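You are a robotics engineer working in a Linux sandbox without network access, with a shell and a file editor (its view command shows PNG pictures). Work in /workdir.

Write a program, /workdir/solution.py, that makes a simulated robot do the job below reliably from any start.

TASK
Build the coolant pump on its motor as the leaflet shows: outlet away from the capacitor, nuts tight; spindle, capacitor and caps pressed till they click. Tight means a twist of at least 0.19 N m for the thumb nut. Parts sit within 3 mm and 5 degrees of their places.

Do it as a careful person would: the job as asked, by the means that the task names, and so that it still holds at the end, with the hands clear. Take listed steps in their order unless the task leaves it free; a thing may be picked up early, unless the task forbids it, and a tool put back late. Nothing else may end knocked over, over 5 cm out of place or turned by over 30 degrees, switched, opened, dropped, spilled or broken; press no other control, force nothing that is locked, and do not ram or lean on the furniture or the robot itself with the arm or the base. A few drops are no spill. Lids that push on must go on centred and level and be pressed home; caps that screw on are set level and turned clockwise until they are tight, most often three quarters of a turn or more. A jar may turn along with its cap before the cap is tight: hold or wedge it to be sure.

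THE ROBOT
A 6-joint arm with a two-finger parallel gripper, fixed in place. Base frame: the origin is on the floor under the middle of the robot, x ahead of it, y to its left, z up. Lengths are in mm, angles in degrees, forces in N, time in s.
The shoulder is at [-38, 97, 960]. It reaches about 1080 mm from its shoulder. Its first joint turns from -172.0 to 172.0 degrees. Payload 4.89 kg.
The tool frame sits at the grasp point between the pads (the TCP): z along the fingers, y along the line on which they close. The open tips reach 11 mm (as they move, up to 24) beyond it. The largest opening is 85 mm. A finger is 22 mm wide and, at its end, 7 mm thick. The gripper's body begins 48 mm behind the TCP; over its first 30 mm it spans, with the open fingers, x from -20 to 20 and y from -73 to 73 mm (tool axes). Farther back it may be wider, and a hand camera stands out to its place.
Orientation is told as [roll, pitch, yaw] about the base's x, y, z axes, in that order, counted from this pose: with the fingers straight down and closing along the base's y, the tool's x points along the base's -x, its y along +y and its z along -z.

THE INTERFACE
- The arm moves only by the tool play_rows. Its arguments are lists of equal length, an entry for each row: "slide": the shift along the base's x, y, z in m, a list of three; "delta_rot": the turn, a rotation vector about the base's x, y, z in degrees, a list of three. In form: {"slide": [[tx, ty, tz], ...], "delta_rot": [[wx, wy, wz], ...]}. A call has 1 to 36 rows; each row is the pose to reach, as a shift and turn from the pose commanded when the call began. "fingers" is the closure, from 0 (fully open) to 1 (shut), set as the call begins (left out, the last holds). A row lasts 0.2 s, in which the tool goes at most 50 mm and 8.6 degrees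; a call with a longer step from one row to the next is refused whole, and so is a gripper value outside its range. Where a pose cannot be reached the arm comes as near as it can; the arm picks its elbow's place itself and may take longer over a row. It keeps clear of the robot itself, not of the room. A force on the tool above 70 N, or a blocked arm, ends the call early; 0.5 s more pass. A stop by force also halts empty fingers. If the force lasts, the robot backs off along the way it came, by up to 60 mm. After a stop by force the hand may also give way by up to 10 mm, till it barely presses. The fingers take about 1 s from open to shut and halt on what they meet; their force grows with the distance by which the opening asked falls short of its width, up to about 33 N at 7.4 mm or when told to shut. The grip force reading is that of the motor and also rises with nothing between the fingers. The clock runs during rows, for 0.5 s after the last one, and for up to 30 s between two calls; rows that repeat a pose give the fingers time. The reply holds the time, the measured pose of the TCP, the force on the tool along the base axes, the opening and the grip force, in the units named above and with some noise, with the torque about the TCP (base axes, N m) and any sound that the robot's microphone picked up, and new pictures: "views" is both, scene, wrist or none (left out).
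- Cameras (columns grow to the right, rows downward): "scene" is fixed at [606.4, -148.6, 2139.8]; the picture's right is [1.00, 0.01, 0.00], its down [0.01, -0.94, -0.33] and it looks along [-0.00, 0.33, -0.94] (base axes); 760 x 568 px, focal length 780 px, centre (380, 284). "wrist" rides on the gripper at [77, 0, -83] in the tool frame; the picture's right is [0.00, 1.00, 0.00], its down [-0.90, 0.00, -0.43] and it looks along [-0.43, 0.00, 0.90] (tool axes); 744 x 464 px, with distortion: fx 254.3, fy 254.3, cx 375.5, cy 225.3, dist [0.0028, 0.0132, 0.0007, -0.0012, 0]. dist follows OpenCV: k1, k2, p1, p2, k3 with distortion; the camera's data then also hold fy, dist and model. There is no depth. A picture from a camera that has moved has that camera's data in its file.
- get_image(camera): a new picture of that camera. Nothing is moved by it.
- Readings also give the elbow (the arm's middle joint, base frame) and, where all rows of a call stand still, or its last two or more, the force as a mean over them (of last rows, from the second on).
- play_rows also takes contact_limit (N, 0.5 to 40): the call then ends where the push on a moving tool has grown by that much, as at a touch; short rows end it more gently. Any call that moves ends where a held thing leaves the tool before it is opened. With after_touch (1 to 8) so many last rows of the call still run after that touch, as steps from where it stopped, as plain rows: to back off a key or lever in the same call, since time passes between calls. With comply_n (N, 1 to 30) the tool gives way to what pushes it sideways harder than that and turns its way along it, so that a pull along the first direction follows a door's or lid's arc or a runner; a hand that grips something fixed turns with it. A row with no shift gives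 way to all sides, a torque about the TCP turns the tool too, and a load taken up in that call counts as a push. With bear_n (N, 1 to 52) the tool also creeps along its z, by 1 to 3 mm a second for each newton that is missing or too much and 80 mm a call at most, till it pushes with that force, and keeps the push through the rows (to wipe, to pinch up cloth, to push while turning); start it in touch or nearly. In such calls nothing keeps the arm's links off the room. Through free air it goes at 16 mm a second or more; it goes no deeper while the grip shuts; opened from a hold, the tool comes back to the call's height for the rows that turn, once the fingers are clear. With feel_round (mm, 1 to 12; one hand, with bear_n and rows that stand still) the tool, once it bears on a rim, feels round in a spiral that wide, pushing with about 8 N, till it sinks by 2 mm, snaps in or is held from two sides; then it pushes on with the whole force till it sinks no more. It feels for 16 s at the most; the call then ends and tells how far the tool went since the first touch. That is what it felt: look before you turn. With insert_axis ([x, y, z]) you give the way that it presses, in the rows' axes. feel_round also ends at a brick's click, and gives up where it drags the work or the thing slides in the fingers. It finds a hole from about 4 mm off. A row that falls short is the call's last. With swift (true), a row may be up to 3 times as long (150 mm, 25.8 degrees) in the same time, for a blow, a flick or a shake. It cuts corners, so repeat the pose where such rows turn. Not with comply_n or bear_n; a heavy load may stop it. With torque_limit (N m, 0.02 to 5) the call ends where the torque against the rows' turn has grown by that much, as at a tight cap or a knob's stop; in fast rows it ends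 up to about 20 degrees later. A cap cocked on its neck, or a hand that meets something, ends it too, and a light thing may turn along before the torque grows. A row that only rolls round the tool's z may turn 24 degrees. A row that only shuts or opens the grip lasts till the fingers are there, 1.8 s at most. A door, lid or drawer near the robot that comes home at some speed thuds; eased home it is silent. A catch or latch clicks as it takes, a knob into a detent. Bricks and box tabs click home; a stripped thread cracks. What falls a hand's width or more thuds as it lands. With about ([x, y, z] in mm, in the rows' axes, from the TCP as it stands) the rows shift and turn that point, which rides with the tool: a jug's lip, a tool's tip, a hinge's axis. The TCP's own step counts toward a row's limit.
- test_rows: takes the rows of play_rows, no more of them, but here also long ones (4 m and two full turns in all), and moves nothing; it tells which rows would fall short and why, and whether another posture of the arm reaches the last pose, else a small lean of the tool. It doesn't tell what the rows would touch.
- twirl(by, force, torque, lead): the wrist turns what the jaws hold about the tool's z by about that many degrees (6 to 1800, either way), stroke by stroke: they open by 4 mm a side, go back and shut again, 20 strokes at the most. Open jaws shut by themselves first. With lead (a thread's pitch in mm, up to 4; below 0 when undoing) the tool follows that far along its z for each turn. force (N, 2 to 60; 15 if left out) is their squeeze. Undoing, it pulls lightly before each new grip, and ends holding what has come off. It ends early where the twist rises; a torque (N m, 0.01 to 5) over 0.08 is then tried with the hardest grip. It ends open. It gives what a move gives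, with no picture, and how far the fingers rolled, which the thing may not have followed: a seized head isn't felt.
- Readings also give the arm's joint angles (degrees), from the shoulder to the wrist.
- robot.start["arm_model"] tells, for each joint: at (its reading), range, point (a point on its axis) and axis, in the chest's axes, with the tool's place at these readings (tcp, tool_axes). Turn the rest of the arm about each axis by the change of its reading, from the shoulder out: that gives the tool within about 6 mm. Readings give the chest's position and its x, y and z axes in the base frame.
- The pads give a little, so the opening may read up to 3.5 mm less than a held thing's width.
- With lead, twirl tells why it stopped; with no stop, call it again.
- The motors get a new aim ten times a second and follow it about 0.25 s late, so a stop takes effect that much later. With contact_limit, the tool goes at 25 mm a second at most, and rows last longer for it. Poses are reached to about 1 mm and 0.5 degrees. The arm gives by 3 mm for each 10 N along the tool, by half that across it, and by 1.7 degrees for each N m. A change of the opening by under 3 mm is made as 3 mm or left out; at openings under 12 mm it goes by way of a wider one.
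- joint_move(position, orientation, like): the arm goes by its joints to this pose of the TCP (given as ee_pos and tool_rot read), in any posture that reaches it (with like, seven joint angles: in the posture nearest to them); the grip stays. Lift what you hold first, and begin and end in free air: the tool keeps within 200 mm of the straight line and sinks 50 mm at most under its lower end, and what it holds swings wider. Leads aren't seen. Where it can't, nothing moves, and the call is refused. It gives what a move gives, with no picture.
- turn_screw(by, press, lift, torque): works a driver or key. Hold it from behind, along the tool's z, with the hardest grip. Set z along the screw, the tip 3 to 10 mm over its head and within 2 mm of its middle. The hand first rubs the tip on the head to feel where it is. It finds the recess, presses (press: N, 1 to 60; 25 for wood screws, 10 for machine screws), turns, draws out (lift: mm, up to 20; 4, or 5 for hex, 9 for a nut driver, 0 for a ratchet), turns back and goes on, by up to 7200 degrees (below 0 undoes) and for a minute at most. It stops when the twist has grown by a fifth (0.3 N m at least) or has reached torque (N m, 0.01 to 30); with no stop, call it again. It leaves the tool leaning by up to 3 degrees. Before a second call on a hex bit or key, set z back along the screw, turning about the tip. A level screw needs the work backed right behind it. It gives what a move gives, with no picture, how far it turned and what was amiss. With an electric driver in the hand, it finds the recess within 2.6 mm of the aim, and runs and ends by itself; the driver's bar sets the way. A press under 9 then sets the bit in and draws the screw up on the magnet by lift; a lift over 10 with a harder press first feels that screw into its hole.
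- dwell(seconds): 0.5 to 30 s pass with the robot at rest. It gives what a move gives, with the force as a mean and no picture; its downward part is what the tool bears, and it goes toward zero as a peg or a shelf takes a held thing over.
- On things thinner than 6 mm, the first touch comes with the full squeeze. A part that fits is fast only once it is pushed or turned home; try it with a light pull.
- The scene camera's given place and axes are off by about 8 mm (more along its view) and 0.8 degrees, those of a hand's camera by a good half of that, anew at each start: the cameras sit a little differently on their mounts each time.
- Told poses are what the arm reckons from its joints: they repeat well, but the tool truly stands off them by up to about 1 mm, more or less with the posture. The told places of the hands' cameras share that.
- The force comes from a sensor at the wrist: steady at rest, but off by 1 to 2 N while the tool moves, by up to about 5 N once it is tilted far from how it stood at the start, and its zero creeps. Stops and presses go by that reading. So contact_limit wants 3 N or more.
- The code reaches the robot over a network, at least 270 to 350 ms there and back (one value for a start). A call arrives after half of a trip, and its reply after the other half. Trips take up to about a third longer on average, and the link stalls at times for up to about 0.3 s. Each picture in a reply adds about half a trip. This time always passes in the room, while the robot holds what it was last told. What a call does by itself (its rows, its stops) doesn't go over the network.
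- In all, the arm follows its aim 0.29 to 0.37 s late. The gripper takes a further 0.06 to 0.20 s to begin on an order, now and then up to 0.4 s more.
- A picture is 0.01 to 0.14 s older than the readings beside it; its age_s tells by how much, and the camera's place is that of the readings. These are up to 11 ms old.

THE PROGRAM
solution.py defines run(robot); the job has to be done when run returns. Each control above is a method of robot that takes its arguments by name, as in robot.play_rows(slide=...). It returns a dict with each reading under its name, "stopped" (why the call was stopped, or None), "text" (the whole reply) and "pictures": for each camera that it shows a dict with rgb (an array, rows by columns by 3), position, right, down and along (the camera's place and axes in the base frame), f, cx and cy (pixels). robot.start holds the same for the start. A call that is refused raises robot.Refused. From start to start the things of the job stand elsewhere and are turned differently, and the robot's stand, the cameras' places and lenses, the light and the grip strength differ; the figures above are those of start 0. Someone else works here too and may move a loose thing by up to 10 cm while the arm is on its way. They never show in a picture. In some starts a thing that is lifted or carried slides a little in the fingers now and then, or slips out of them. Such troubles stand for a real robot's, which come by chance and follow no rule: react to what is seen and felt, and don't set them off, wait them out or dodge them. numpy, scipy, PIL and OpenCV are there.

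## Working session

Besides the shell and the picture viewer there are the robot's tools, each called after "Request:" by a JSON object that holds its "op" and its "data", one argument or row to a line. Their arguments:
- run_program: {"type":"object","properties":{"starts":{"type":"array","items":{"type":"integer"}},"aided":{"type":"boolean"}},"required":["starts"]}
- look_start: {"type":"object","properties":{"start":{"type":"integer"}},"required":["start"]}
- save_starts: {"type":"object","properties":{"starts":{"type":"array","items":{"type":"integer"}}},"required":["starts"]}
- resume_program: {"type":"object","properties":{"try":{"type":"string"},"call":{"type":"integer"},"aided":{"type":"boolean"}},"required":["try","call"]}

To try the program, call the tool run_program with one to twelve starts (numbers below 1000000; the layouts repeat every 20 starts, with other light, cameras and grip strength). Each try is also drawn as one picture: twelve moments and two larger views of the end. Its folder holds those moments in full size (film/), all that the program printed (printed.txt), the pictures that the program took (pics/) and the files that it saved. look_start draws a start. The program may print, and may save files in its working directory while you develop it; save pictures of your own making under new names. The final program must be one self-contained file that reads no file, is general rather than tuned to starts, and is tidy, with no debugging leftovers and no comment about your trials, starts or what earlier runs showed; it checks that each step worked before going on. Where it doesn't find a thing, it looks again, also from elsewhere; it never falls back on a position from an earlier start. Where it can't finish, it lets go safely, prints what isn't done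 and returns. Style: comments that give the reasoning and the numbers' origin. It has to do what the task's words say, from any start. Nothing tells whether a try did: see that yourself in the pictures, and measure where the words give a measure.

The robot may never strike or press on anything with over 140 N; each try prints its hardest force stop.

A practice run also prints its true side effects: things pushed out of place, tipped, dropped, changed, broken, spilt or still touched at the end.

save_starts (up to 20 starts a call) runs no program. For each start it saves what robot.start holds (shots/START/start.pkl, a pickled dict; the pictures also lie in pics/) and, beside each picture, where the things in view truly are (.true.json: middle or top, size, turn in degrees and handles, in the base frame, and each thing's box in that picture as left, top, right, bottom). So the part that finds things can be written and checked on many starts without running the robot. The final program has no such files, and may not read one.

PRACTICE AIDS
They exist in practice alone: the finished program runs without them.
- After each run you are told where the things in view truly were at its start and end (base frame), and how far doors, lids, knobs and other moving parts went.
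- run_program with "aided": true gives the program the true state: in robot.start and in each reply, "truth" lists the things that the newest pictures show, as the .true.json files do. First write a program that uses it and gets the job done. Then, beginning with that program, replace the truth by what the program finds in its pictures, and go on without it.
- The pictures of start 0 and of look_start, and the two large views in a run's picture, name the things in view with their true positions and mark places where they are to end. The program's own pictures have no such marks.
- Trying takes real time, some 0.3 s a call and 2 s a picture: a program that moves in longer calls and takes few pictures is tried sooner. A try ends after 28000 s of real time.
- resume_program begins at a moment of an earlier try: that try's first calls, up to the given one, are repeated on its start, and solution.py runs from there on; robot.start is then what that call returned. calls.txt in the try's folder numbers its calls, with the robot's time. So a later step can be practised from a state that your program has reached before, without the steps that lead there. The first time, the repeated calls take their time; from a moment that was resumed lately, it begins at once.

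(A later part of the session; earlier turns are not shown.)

View /workdir/v/a.png

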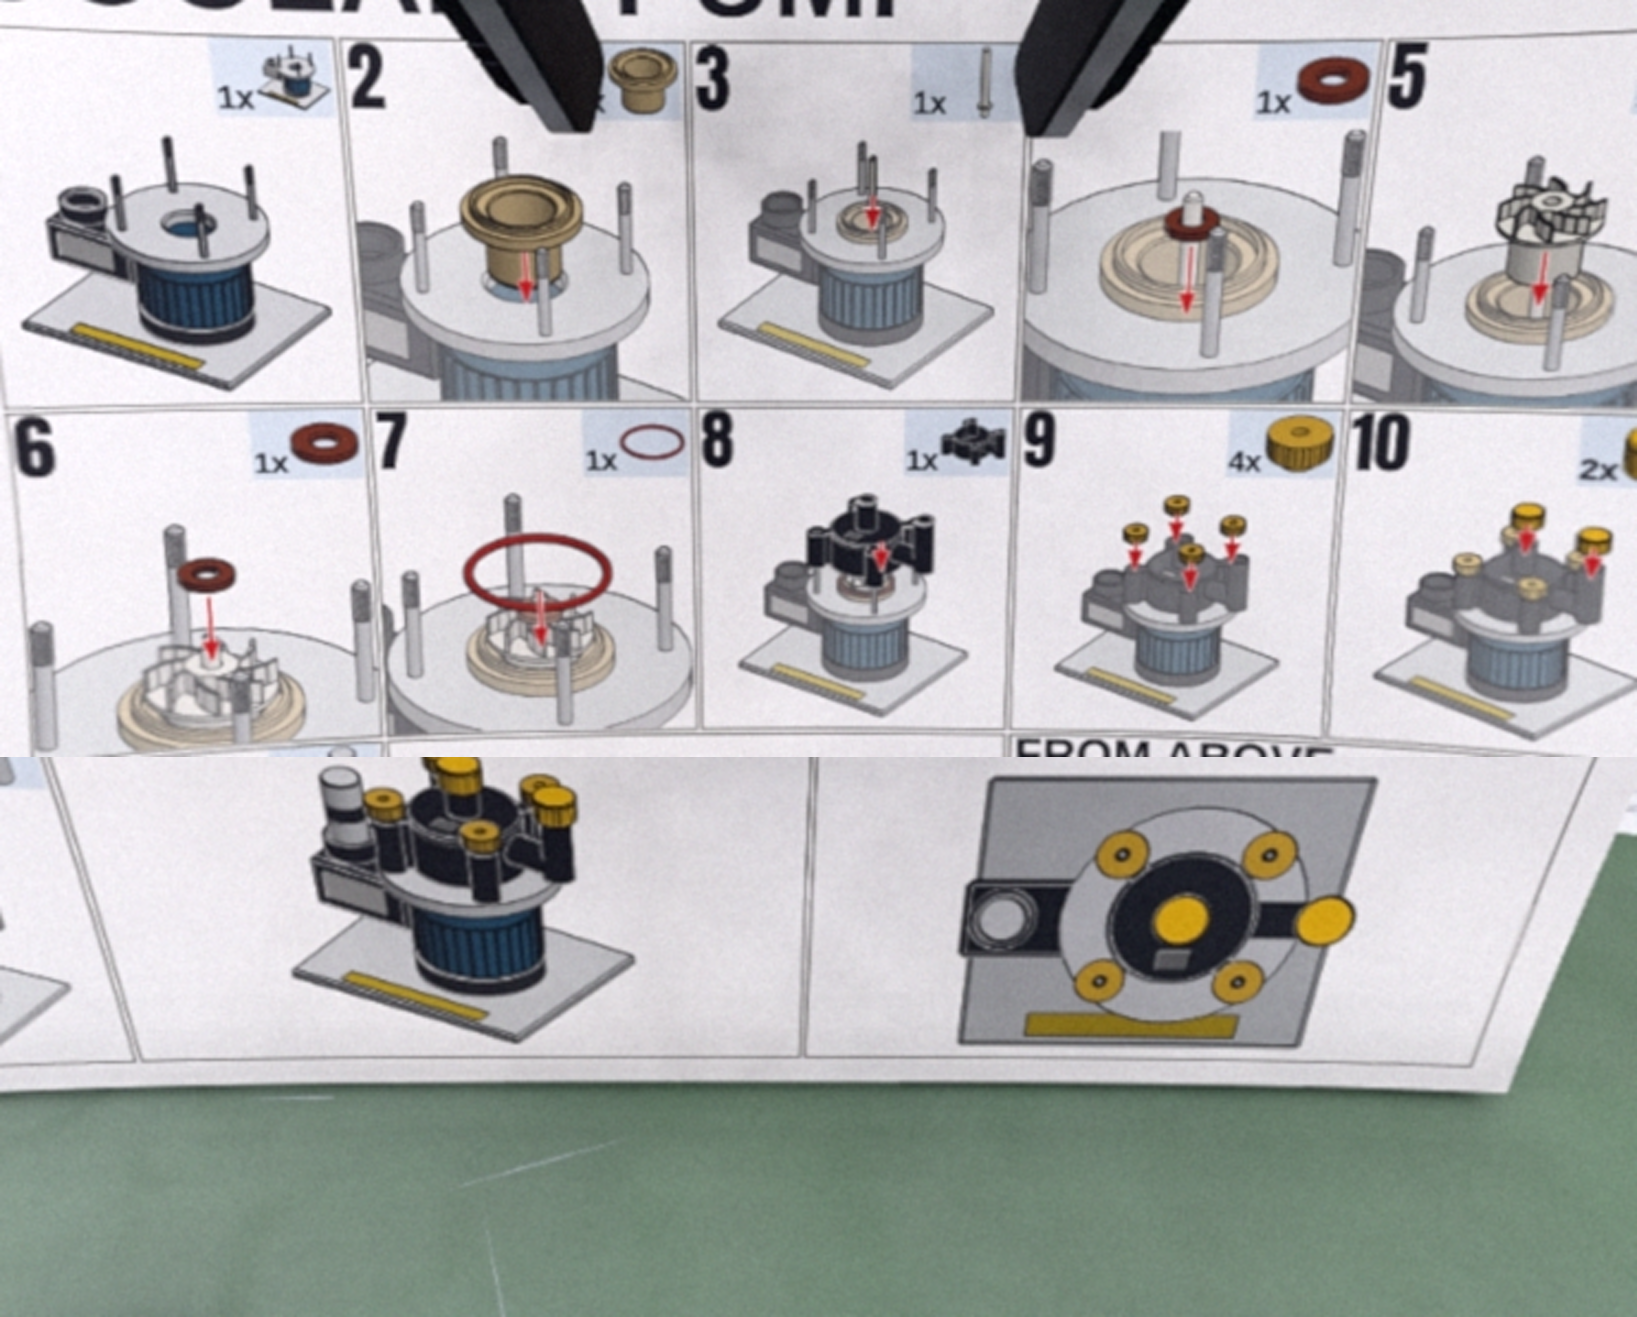

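```bash
cd /workdir; cat > t0.py <<'E'
import pickle,numpy as np,cv2
from scipy.spatial.transform import Rotation as Rot
R0=np.diag([-1.,1.,-1.])
def rpy2R(a): return Rot.from_euler('xyz',a,degrees=True).as_matrix()@R0
ims=[]
for s in range(20):
    st=pickle.load(open(f'shots/{s}/start.pkl','rb')); p=st['pictures']['wrist']
    R=rpy2R(st['tool_rot'])
    print(s,(R.T@(p['position']-st['ee_pos'])).round(1),(R.T@p['along']).round(4),(R.T@p['right']).round(4),p['f'],p['fy'],p['cx'],p['cy'],p['dist'],st['pictures']['scene']['f'],st['arm_model']['point'][0],p['rgb'].mean().round())
    ims.append(p['rgb'][230:,150:600,::-1])
cv2.imwrite('v/a.png',np.vstack([np.hstack(ims[i:i+3]) for i in range(0,12,3)]))
E
python3 t0.py
cat > solution.py <<'E'
import numpy as np, pickle, os, sys, time
from scipy.spatial.transform import Rotation as Rot
R0=np.diag([-1.,1.,-1.])
CAM=np.array([77.,0,-83])
def rpy2R(a): return Rot.from_euler('xyz',a,degrees=True).as_matrix()@R0
def Rz(d): return Rot.from_euler('z',d,degrees=True).as_matrix()
def Ry(d): return Rot.from_euler('y',d,degrees=True).as_matrix()
class Arm:
    def __init__(s,robot):
        s.r=robot; s.last=robot.start; s.p=np.array(s.last['ee_pos'],float); s.R=rpy2R(s.last['tool_rot']); s.shots=[('start',robot.start)]
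    def go(s,p,R=None,step=40,**kw):
        p=np.array(p,float); R=s.R if R is None else R
        w=Rot.from_matrix(R@s.R.T).as_rotvec(degrees=True); d=p-s.p
        n=int(max(1,np.ceil(np.linalg.norm(d)/step),np.ceil(np.linalg.norm(w)/8)))
        f=np.r_[np.arange(1,n+1)/n,1,1]
        s.last=s.r.play_rows(slide=[(d*k/1000).tolist() for k in f],delta_rot=[(w*k).tolist() for k in f],**kw)
        s.p,s.R=p,R
        e=np.array(s.last['ee_pos'])-p
        if np.linalg.norm(e)>3: s.p=np.array(s.last['ee_pos']); s.R=rpy2R(s.last['tool_rot']); print(s.last['text'])
        print('go',p.round(),e.round(1),s.last['stopped'],s.last['joint angles'])
        return s.last
    def shot(s,name,p,R,**kw):
        r=s.go(p,R,views='wrist',**kw); s.shots.append((name,r)); return r
def run(robot):
    a=Arm(robot)
    T={}
    for t in robot.start['truth']: T.setdefault(t['name'],[]).append(t)
    # motor
    c=np.array(T['pump motor'][0]['centre'])
    a.go([c[0]-100,c[1]-100,1050])
    for yaw in (-45,0,45,90,135):
        R=Rz(yaw)@R0
        a.shot('motor',[c[0],c[1],925],R)
    for yaw,tilt in ((135,40),(90,40),(45,0),(-45,40)):
        R=Rz(yaw)@Ry(tilt*0.0)@R0
        a.shot('motor',np.array([c[0],c[1],925])+R[:,0]*70,R)
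    a.go(a.p+[0,0,50])
    for name in ('ceramic spindle','casing seal','thrust washer','magnet can','magnet impeller','motor capacitor','thumb nut','port cap','pump casing'):
        for t in T[name][:2]:
            c=np.array(t['centre']); top=t['foot_top_z'][1]
            z=max(top+22,800)
            if name in('casing seal','thrust washer'): z=830
            if name=='magnet impeller' or (name=='thumb nut' and c[0]>700): z=860
            R=Rz(45)@R0
            if name=='magnet impeller': R=Rz(-30)@R0
            a.go([a.p[0],a.p[1],950]); a.go([c[0],c[1],950],R)
            a.shot(name,[c[0],c[1],z],R)
            a.shot(name,np.array([c[0],c[1],z+10])+R[:,0]*60,R)
            if name in('magnet can','ceramic spindle','casing seal','pump casing','motor capacitor','port cap'):
                a.shot(name,np.array([c[0],c[1],z+10])-R[:,0]*60,R)
            if name in('pump casing',):
                for yaw in (-90,-45,110):
                    R=Rz(yaw)@R0
                    a.shot(name,np.array([c[0],c[1],z+10])+R[:,0]*30,R)
    a.go([a.p[0],a.p[1],950])
    pickle.dump(a.shots,open('shots.pkl','wb'))
E
```

```text
0 [ 76.   -0.8 -82.7] [-0.43    0.0018  0.9028] [ 9.0e-04  1.0e+00 -1.6e-03] 254.3 254.3 375.5 225.3 [ 0.0028  0.0132  0.0007 -0.0012  0.    ] 780.3 [60.0, 0.0, 0.0] 126.0
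1 [ 76.5  -1.1 -82.8] [-4.307e-01 -4.000e-04  9.025e-01] [8.e-04 1.e+00 7.e-04] 254.3 254.3 375.5 225.3 [ 0.0028  0.0132  0.0007 -0.0012  0.    ] 614.4 [60.0, 0.0, 0.0] 129.0
2 [ 75.3   0.9 -82.8] [-4.305e-01 -3.000e-04  9.026e-01] [-1.e-03  1.e+00 -2.e-04] 254.3 254.3 375.5 225.3 [ 0.0028  0.0132  0.0007 -0.0012  0.    ] 646.2 [60.0, 0.0, 0.0] 124.0
3 [ 75.7   0.6 -82.9] [-0.4307 -0.0015  0.9025] [-4.0e-04  1.0e+00  1.4e-03] 254.3 254.3 375.5 225.3 [ 0.0028  0.0132  0.0007 -0.0012  0.    ] 632.4 [60.0, 0.0, 0.0] 129.0
4 [ 77.4   1.3 -82.8] [-4.313e-01  4.000e-04  9.022e-01] [ 1.e-04  1.e+00 -5.e-04] 254.3 254.3 375.5 225.3 [ 0.0028  0.0132  0.0007 -0.0012  0.    ] 780.3 [60.0, 0.0, 0.0] 99.0
5 [ 77.    1.4 -83. ] [-4.310e-01  8.000e-04  9.023e-01] [-7.0e-04  1.0e+00 -1.3e-03] 254.3 254.3 375.5 225.3 [ 0.0028  0.0132  0.0007 -0.0012  0.    ] 593.2 [60.0, 0.0, 0.0] 137.0
6 [ 76.   -0.4 -82.9] [-4.313e-01 -9.000e-04  9.023e-01] [-2.e-03  1.e+00  1.e-04] 254.3 254.3 375.5 225.3 [ 0.0028  0.0132  0.0007 -0.0012  0.    ] 706.7 [60.0, 0.0, 0.0] 126.0
7 [ 76.5  -1.2 -82.9] [-0.4293  0.0012  0.9031] [ 9.e-04  1.e+00 -9.e-04] 254.3 254.3 375.5 225.3 [ 0.0028  0.0132  0.0007 -0.0012  0.    ] 765.7 [60.0, 0.0, 0.0] 93.0
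8 [ 77.1  -1.1 -82.8] [-4.303e-01  5.000e-04  9.028e-01] [ 1.e-04  1.e+00 -5.e-04] 254.3 254.3 375.5 225.3 [ 0.0028  0.0132  0.0007 -0.0012  0.    ] 531.2 [60.0, 0.0, 0.0] 120.0
9 [ 76.5   1.  -82.7] [-4.316e-01 -2.000e-04  9.021e-01] [-9.e-04  1.e+00 -3.e-04] 254.3 254.3 375.5 225.3 [ 0.0028  0.0132  0.0007 -0.0012  0.    ] 780.3 [60.0, 0.0, 0.0] 129.0
10 [ 77.4   1.1 -82.5] [-4.295e-01  1.000e-04  9.030e-01] [5.e-04 1.e+00 1.e-04] 254.3 254.3 375.5 225.3 [ 0.0028  0.0132  0.0007 -0.0012  0.    ] 608.9 [60.0, 0.0, 0.0] 141.0
11 [ 76.3   1.3 -82.5] [-0.4305  0.001   0.9026] [ 6.e-04  1.e+00 -8.e-04] 254.3 254.3 375.5 225.3 [ 0.0028  0.0132  0.0007 -0.0012  0.    ] 735.3 [60.0, 0.0, 0.0] 123.0
12 [ 77.6  -0.7 -83.1] [-4.303e-01  2.000e-04  9.027e-01] [0.0025 1.     0.0011] 254.3 254.3 375.5 225.3 [ 0.0028  0.0132  0.0007 -0.0012  0.    ] 659.0 [60.0, 0.0, 0.0] 107.0
13 [ 76.2   0.  -83.1] [-4.308e-01  6.000e-04  9.025e-01] [-0.0016  1.     -0.0014] 254.3 254.3 375.5 225.3 [ 0.0028  0.0132  0.0007 -0.0012  0.    ] 672.0 [60.0, 0.0, 0.0] 101.0
14 [ 77.3  -0.8 -83. ] [-4.297e-01  1.000e-04  9.030e-01] [1.5e-03 1.0e+00 7.0e-04] 254.3 254.3 375.5 225.3 [ 0.0028  0.0132  0.0007 -0.0012  0.    ] 731.4 [60.0, 0.0, 0.0] 112.0
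15 [ 78.4   0.1 -82.9] [-0.4301  0.0016  0.9027] [ 9.0e-04  1.0e+00 -1.3e-03] 254.3 254.3 375.5 225.3 [ 0.0028  0.0132  0.0007 -0.0012  0.    ] 582.9 [60.0, 0.0, 0.0] 144.0
16 [ 76.1   1.2 -82.8] [-0.4301  0.0011  0.9028] [-0.0013  1.     -0.0017] 254.3 254.3 375.5 225.3 [ 0.0028  0.0132  0.0007 -0.0012  0.    ] 642.4 [60.0, 0.0, 0.0] 130.0
17 [ 75.7   0.4 -83.1] [-4.311e-01  5.000e-04  9.023e-01] [2.2e-03 1.0e+00 5.0e-04] 254.3 254.3 375.5 225.3 [ 0.0028  0.0132  0.0007 -0.0012  0.    ] 717.7 [60.0, 0.0, 0.0] 98.0
18 [ 75.7  -1.2 -83. ] [-0.4305 -0.001   0.9026] [0.0013 1.     0.0018] 254.3 254.3 375.5 225.3 [ 0.0028  0.0132  0.0007 -0.0012  0.    ] 666.0 [60.0, 0.0, 0.0] 111.0
19 [ 76.4  -0.7 -82.8] [-0.4302  0.0011  0.9027] [ 2.e-03  1.e+00 -3.e-04] 254.3 254.3 375.5 225.3 [ 0.0028  0.0132  0.0007 -0.0012  0.    ] 578.2 [60.0, 0.0, 0.0] 157.0
```

Request:
{"op": "run_program", "data": {
  "starts": [0],
  "aided": true
}}

```text
start 0: the program ran to its end; ended at 170 s after 70 calls; force stops 1, the hardest at 70 N; side effects: none; picture: runs/003_start0/film.png
truly, at the start (base frame, mm): pump motor middle [582.0, 394.0, 816.0], turned -45.0 degrees; magnet can middle [450.0, 734.0, 760.0], turned -134.0 degrees; thrust washer middle [371.0, 475.0, 761.0], turned -38.0 degrees; magnet impeller middle [521.0, 524.0, 758.0], turned -145.0 degrees; thrust washer middle [323.0, 512.0, 761.0], turned -38.0 degrees; casing seal middle [371.0, 646.0, 762.0], turned -38.0 degrees; pump casing middle [927.0, 164.0, 787.0], turned 47.0 degrees; ceramic spindle middle [407.0, 522.0, 782.0], turned -38.0 degrees; thumb nut middle [804.0, 344.0, 752.0], turned -142.0 degrees; thumb nut middle [453.0, 264.0, 747.0], turned -2.0 degrees; thumb nut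 middle [694.0, 33.0, 747.0], turned -13.0 degrees; thumb nut middle [734.0, 430.0, 747.0], turned 30.0 degrees; port cap middle [818.0, 49.0, 754.0], turned -108.0 degrees; port cap middle [605.0, 236.0, 748.0], turned -39.0 degrees; motor capacitor middle [193.0, 552.0, 752.0], turned -81.0 degrees; parts board middle [369.0, 571.0, 761.0], turned -38.0 degrees
truly, at the end (base frame, mm): pump motor middle [582.0, 395.0, 816.0], turned -45.0 degrees; magnet can middle [450.0, 734.0, 760.0], turned -134.0 degrees; thrust washer middle [371.0, 475.0, 761.0], turned -38.0 degrees; magnet impeller middle [521.0, 524.0, 758.0], turned -145.0 degrees; thrust washer middle [323.0, 512.0, 761.0], turned -38.0 degrees; casing seal middle [371.0, 646.0, 762.0], turned -38.0 degrees; pump casing middle [927.0, 164.0, 787.0], turned 47.0 degrees; ceramic spindle middle [407.0, 522.0, 782.0], turned -38.0 degrees; thumb nut middle [804.0, 344.0, 752.0], turned -142.0 degrees; thumb nut middle [453.0, 264.0, 747.0], turned -2.0 degrees; thumb nut middle [694.0, 33.0, 747.0], turned -13.0 degrees; thumb nut middle [734.0, 430.0, 747.0], turned 30.0 degrees; port cap middle [818.0, 49.0, 754.0], turned -108.0 degrees; port cap middle [605.0, 236.0, 748.0], turned -39.0 degrees; motor capacitor middle [157.0, 615.0, 753.0], turned -158.0 degrees; parts board middle [805.0, 188.0, 748.0], turned -53.0 degrees
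0.0, 52.3, 98.6, 89.9, -48.0]
go [605. 236. 950.] [ 0.2  0.5 -0.4] None [10.4, 17.5, 0.0, 98.7, 116.1, 89.9, -34.6]
go [605. 236. 800.] [ 0.2  0.5 -0.3] None [10.4, 29.9, 0.0, 107.0, 136.8, 89.9, -34.6]
go [563. 194. 810.] [0.6 0.5 0.2] None [6.7, 23.3, 0.0, 116.2, 139.3, 89.9, -38.3]
t: 142.9
ee_pos: [646.5, 276.4, 812.5]
tool_rot: [0.7, 0.1, 46.0]
wrist_force: [-0.7, -1.5, 0.5]
mean force: [-2.54, -9.18, 9.85]
moment: [0.08, -0.04, 0.09]
gripper_width: 85.0
finger_force: 0.1
joint angles: [13.1, 34.2, 0.0, 96.6, 130.4, 89.5, -32.9]
elbow: [291.1, 61.0, 1311.0]
joints allow a turn about the tool's z of: [200.0, -140.0]
chest position: [-0.0, 0.1, 960.0]
chest axes: [[1.0, 0.0, 0.0], [0.0, 1.0, 0.0001], [0.0, -0.0001, 1.0]]
stops so far: 1, the hardest at 70 N
stopped in row 6: the force on the tool passed its limit at 70 N (the readings are from after the stop); the commanded pose is now the measured one
go [647. 278. 810.] [-0.9 -2.   2.5] stopped in row 6: the force on the tool passed its limit at 70 N (the readings are from after the stop); the commanded pose is now the measured one [13.1, 34.2, 0.0, 96.6, 130.4, 89.5, -32.9]
go [646. 276. 950.] [-0.2  0.3 -0.2] None [13.3, 24.3, 0.0, 89.0, 113.0, 89.8, -32.5]
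go [927. 164. 950.] [ 0.2 -0.9 -0.1] None [1.9, 64.3, 0.0, 18.6, 82.9, 89.9, -42.9]
go [927. 164. 846.] [ 0.1 -0.7 -0.1] None [1.9, 64.6, 0.0, 33.4, 98.0, 89.9, -42.9]
go [885. 122. 856.] [-0.5 -0.4 -0.4] None [-0.9, 54.5, 0.0, 51.8, 106.2, 89.9, -45.8]
t: 153.9
ee_pos: [955.5, 194.3, 855.3]
tool_rot: [-0.3, -0.2, 44.9]
wrist_force: [0.3, 0.4, -0.8]
moment: [-0.05, 0.04, 0.01]
gripper_width: 85.0
finger_force: 0.1
joint angles: [3.8, 78.3, 0.0, 4.2, 82.9, 90.1, -41.0]
elbow: [474.8, 35.1, 1046.1]
out of reach, approached as far as the arm can: row 4 (row 4: joint 3 at its end (1 is at the shoulder); short by 19.0 mm and 0.0 degrees)
joints allow a turn about the tool's z of: [210.0, -130.0]
chest position: [-0.0, 0.1, 960.0]
chest axes: [[1.0, 0.0001, 0.0], [-0.0001, 1.0, 0.0], [0.0, 0.0, 1.0]]
stops so far: 1, the hardest at 70 N
go [969. 206. 856.] [-13.9 -12.1  -0.7] None [3.8, 78.3, 0.0, 4.2, 82.9, 90.1, -41.0]
go [927. 194. 856.] [ 0.3 -0.7  0.2] None [4.0, 66.2, 0.0, 28.7, 94.7, 90.2, 94.2]
go [906. 185. 856.] [ 0.8 -1.   0.7] None [3.4, 60.6, 0.0, 39.7, 100.2, 89.9, 48.6]
go [937. 136. 856.] [ 0.5 -0.9  0.6] None [0.1, 66.1, 0.0, 28.8, 94.7, 90.0, -109.6]
go [937. 136. 950.] [ 0.  -0.7  0.1] None [0.1, 67.6, 0.0, 12.0, 79.4, 90.0, -109.6]
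```

View /workdir/v/a.png

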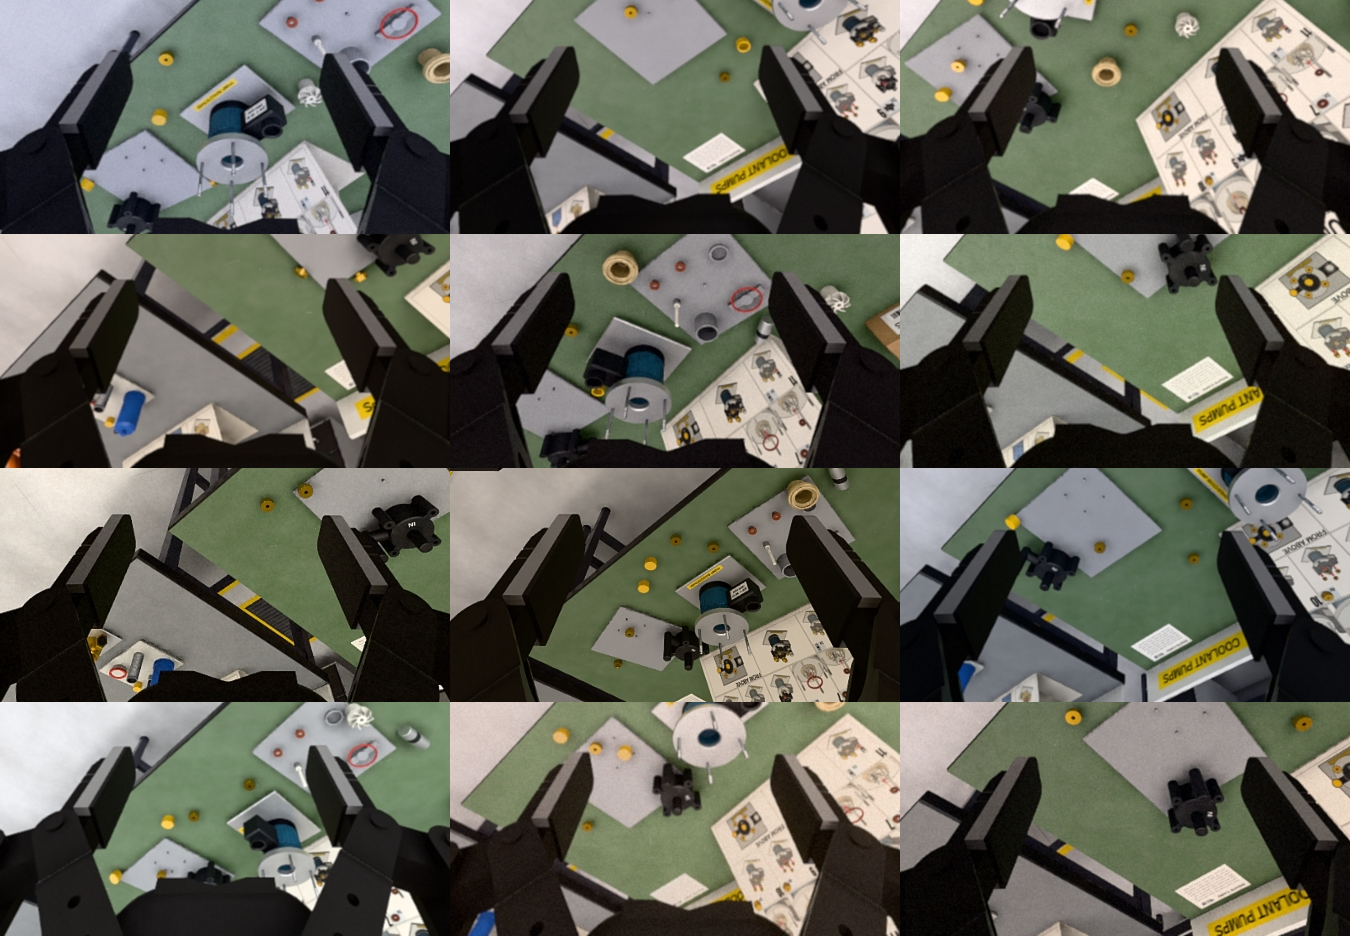

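```bash
cd /workdir; cat > t0.py <<'E'
import pickle,numpy as np,cv2
from scipy.spatial.transform import Rotation as Rot
R0=np.diag([-1.,1.,-1.])
def rpy2R(a): return Rot.from_euler('xyz',a,degrees=True).as_matrix()@R0
S=pickle.load(open('runs/003_start0/shots.pkl','rb'))
for i,(n,st) in enumerate(S):
    p=st['pictures']['wrist'];R=rpy2R(st['tool_rot'])
    if i%3==0: print(i,n,st['ee_pos'],st['tool_rot'],(R.T@(p['position']-st['ee_pos'])).round(1),(p['position']-st['ee_pos']-R@[77,0,-83]).round(1),(R.T@p['along']).round(4))
ims=[s['pictures']['wrist']['rgb'][:,:,::-1] for n,s in S]
cv2.imwrite('v/a.png',np.vstack([np.hstack([ims[a],ims[b]]) for a,b in ((1,3),(5,6),(7,9))]))
print([(i,n) for i,(n,s) in enumerate(S)])
E
python3 t0.py
```

```text
0 start [236.6, 368.4, 1035.0] [0.0, 0.0, 0.0] [ 76.   -0.8 -82.7] [ 1.  -0.8 -0.3] [-0.43    0.0018  0.9028]
3 motor [582.4, 394.2, 924.6] [0.2, 0.0, 45.0] [ 77.3  -1.3 -83. ] [ 0.7 -1.1  0. ] [-0.4314  0.0014  0.9022]
6 motor [631.6, 344.4, 925.1] [-0.1, 0.1, 135.0] [ 78.1   0.3 -82.9] [ 0.6 -1.  -0.1] [-4.309e-01 -4.000e-04  9.024e-01]
9 motor [532.4, 443.3, 925.2] [0.0, 0.0, -44.9] [ 75.8  -0.  -82.9] [ 0.8 -0.9 -0.1] [-4.302e-01  2.000e-04  9.027e-01]
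12 ceramic spindle [449.6, 564.7, 843.0] [0.1, 0.0, 45.1] [ 77.3  -1.2 -82.9] [ 0.6 -1.1 -0.1] [-4.313e-01  9.000e-04  9.021e-01]
15 casing seal [413.6, 688.5, 839.8] [0.1, 0.0, 45.1] [ 76.9  -1.4 -82.6] [ 1.  -1.  -0.4] [-4.313e-01  7.000e-04  9.023e-01]
18 thrust washer [323.6, 512.2, 829.6] [0.1, 0.0, 45.1] [ 77.1  -1.3 -82.8] [ 0.8 -1.1 -0.2] [-4.316e-01  8.000e-04  9.020e-01]
21 magnet can [408.1, 691.8, 811.9] [0.1, 0.0, 45.1] [ 77.2  -1.3 -83.1] [ 0.7 -1.1  0.1] [-0.4319  0.0011  0.902 ]
24 magnet impeller [469.3, 554.1, 869.8] [0.1, 0.1, -30.1] [ 75.7  -0.4 -83. ] [ 0.9 -1.  -0. ] [-0.43    0.0016  0.9029]
27 motor capacitor [235.9, 595.0, 809.8] [0.2, 0.1, 45.0] [ 76.8  -1.  -83. ] [ 0.8 -0.6 -0. ] [-4.315e-01  4.000e-04  9.022e-01]
30 thumb nut [452.8, 264.4, 799.7] [0.2, 0.0, 45.0] [ 76.9  -1.3 -83.2] [ 1.  -0.8  0.2] [-4.303e-01  5.000e-04  9.026e-01]
33 port cap [776.0, 7.2, 809.7] [0.2, 0.0, 45.0] [ 76.9  -1.  -83. ] [ 0.7 -0.6  0. ] [-4.306e-01  2.000e-04  9.025e-01]
36 port cap [563.2, 194.1, 810.2] [0.2, 0.0, 45.0] [ 77.   -0.9 -82.8] [ 0.6 -0.6 -0.2] [-4.305e-01  2.000e-04  9.026e-01]
39 pump casing [884.1, 121.2, 855.6] [0.1, -0.1, 44.9] [ 76.9  -1.1 -82.8] [ 0.8 -0.6 -0.2] [-4.306e-01 -1.000e-04  9.026e-01]
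42 pump casing [906.6, 184.2, 856.7] [0.0, 0.1, -45.3] [ 75.7  -0.2 -82.8] [ 0.8 -1.  -0.2] [-0.43    0.0017  0.9029]
[(0, 'start'), (1, 'motor'), (2, 'motor'), (3, 'motor'), (4, 'motor'), (5, 'motor'), (6, 'motor'), (7, 'motor'), (8, 'motor'), (9, 'motor'), (10, 'ceramic spindle'), (11, 'ceramic spindle'), (12, 'ceramic spindle'), (13, 'casing seal'), (14, 'casing seal'), (15, 'casing seal'), (16, 'thrust washer'), (17, 'thrust washer'), (18, 'thrust washer'), (19, 'thrust washer'), (20, 'magnet can'), (21, 'magnet can'), (22, 'magnet can'), (23, 'magnet impeller'), (24, 'magnet impeller'), (25, 'motor capacitor'), (26, 'motor capacitor'), (27, 'motor capacitor'), (28, 'thumb nut'), (29, 'thumb nut'), (30, 'thumb nut'), (31, 'thumb nut'), (32, 'port cap'), (33, 'port cap'), (34, 'port cap'), (35, 'port cap'), (36, 'port cap'), (37, 'port cap'), (38, 'pump casing'), (39, 'pump casing'), (40, 'pump casing'), (41, 'pump casing'), (42, 'pump casing'), (43, 'pump casing')]
```

View /workdir/v/a.png

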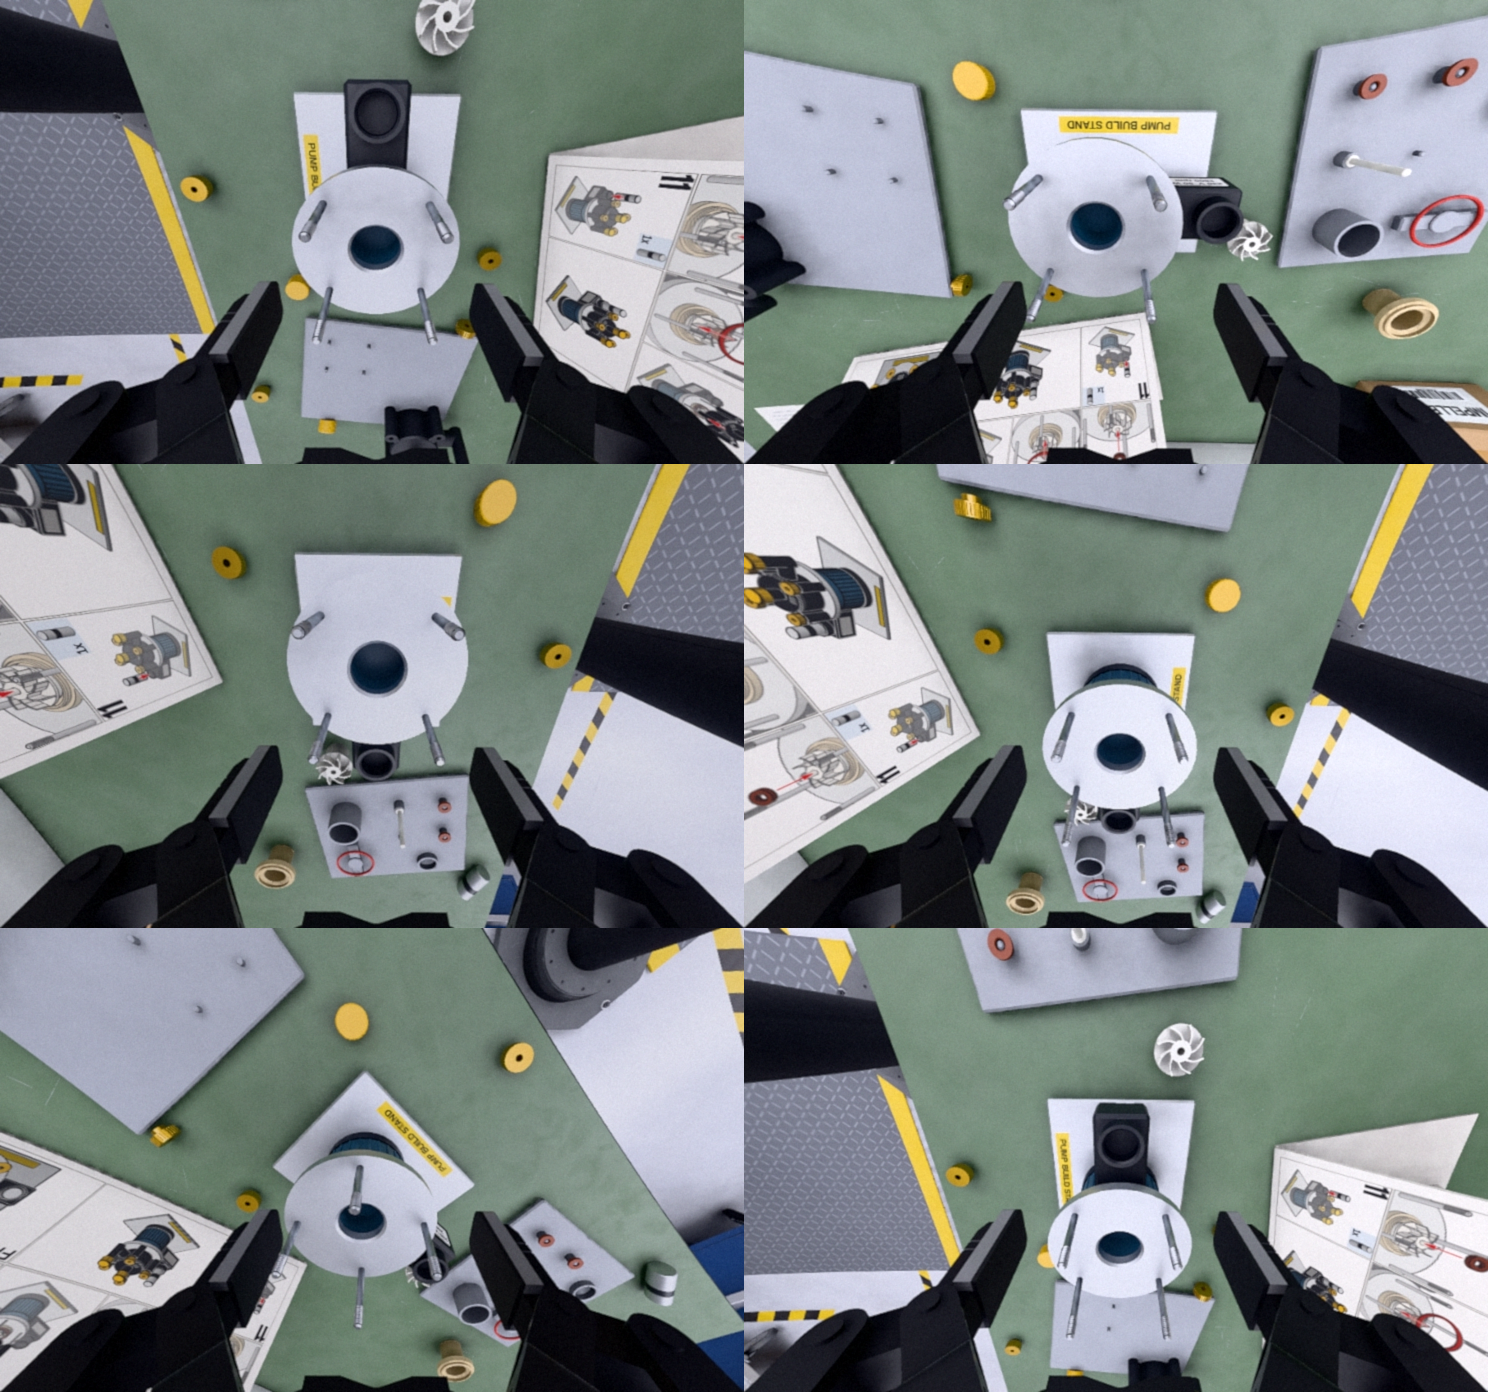

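```bash
cd /workdir; cat > t0.py <<'E'
import pickle,numpy as np,cv2
S=pickle.load(open('runs/003_start0/shots.pkl','rb'))
T={}
for t in S[0][1]['truth']: T.setdefault(t['name'],[]).append(t)
def crop(i,c,rad,size=380):
    p=S[i][1]['pictures']['wrist']; d=np.array(c)-p['position']
    z=d/np.linalg.norm(d); x=p['right']-z*(z@p['right']); x/=np.linalg.norm(x); y=np.cross(z,x)
    g=(np.arange(size)-size/2)/(size/2)*rad/np.linalg.norm(d)
    r=z+g[None,:,None]*x+g[:,None,None]*y
    X=r@p['right']/(r@p['along']);Y=r@p['down']/(r@p['along'])
    im=cv2.remap(p['rgb'][:,:,::-1],(X*p['f']+p['cx']).astype('f4'),(Y*p['f']+p['cy']).astype('f4'),cv2.INTER_CUBIC)
    im=im[::-1,::-1].copy()
    cv2.putText(im,str(i),(5,20),0,.6,(0,0,255),2); return im
c=lambda n,k=0:T[n][k]['centre']
ims=[crop(10,c('ceramic spindle'),45),crop(12,c('ceramic spindle'),45),crop(11,c('ceramic spindle'),45),crop(16,c('thrust washer'),25),
crop(13,c('casing seal'),50),crop(14,c('casing seal'),50),crop(15,c('casing seal'),50),crop(17,c('thrust washer'),25),
crop(20,c('magnet can'),45),crop(21,c('magnet can'),45),crop(22,c('magnet can'),45),crop(15,c('magnet can'),45),
crop(23,c('magnet impeller'),35),crop(24,c('magnet impeller'),35),crop(12,c('magnet impeller'),35),crop(10,c('magnet impeller'),35)]
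cv2.imwrite('v/a.png',np.vstack([np.hstack(ims[i:i+4]) for i in range(0,16,4)]))
cp=[157,615,753]
ims=[crop(25,cp,45),crop(26,cp,45),crop(27,cp,45),crop(18,cp,45),
crop(28,c('thumb nut'),25),crop(29,c('thumb nut'),25),crop(30,c('thumb nut',1),25),crop(31,c('thumb nut',1),25),
crop(32,c('port cap'),25),crop(33,c('port cap'),25),crop(35,c('port cap',1),25),crop(36,c('port cap',1),25),
crop(38,c('pump casing'),80),crop(39,c('pump casing'),80),crop(41,c('pump casing'),80),crop(43,c('pump casing'),80)]
for k in range(12,16): ims[k]=(255*(ims[k]/255.)**.55).astype('u1')
cv2.imwrite('v/b.png',np.vstack([np.hstack(ims[i:i+4]) for i in range(0,16,4)]))
E
python3 t0.py
```

```text
(no output)
```

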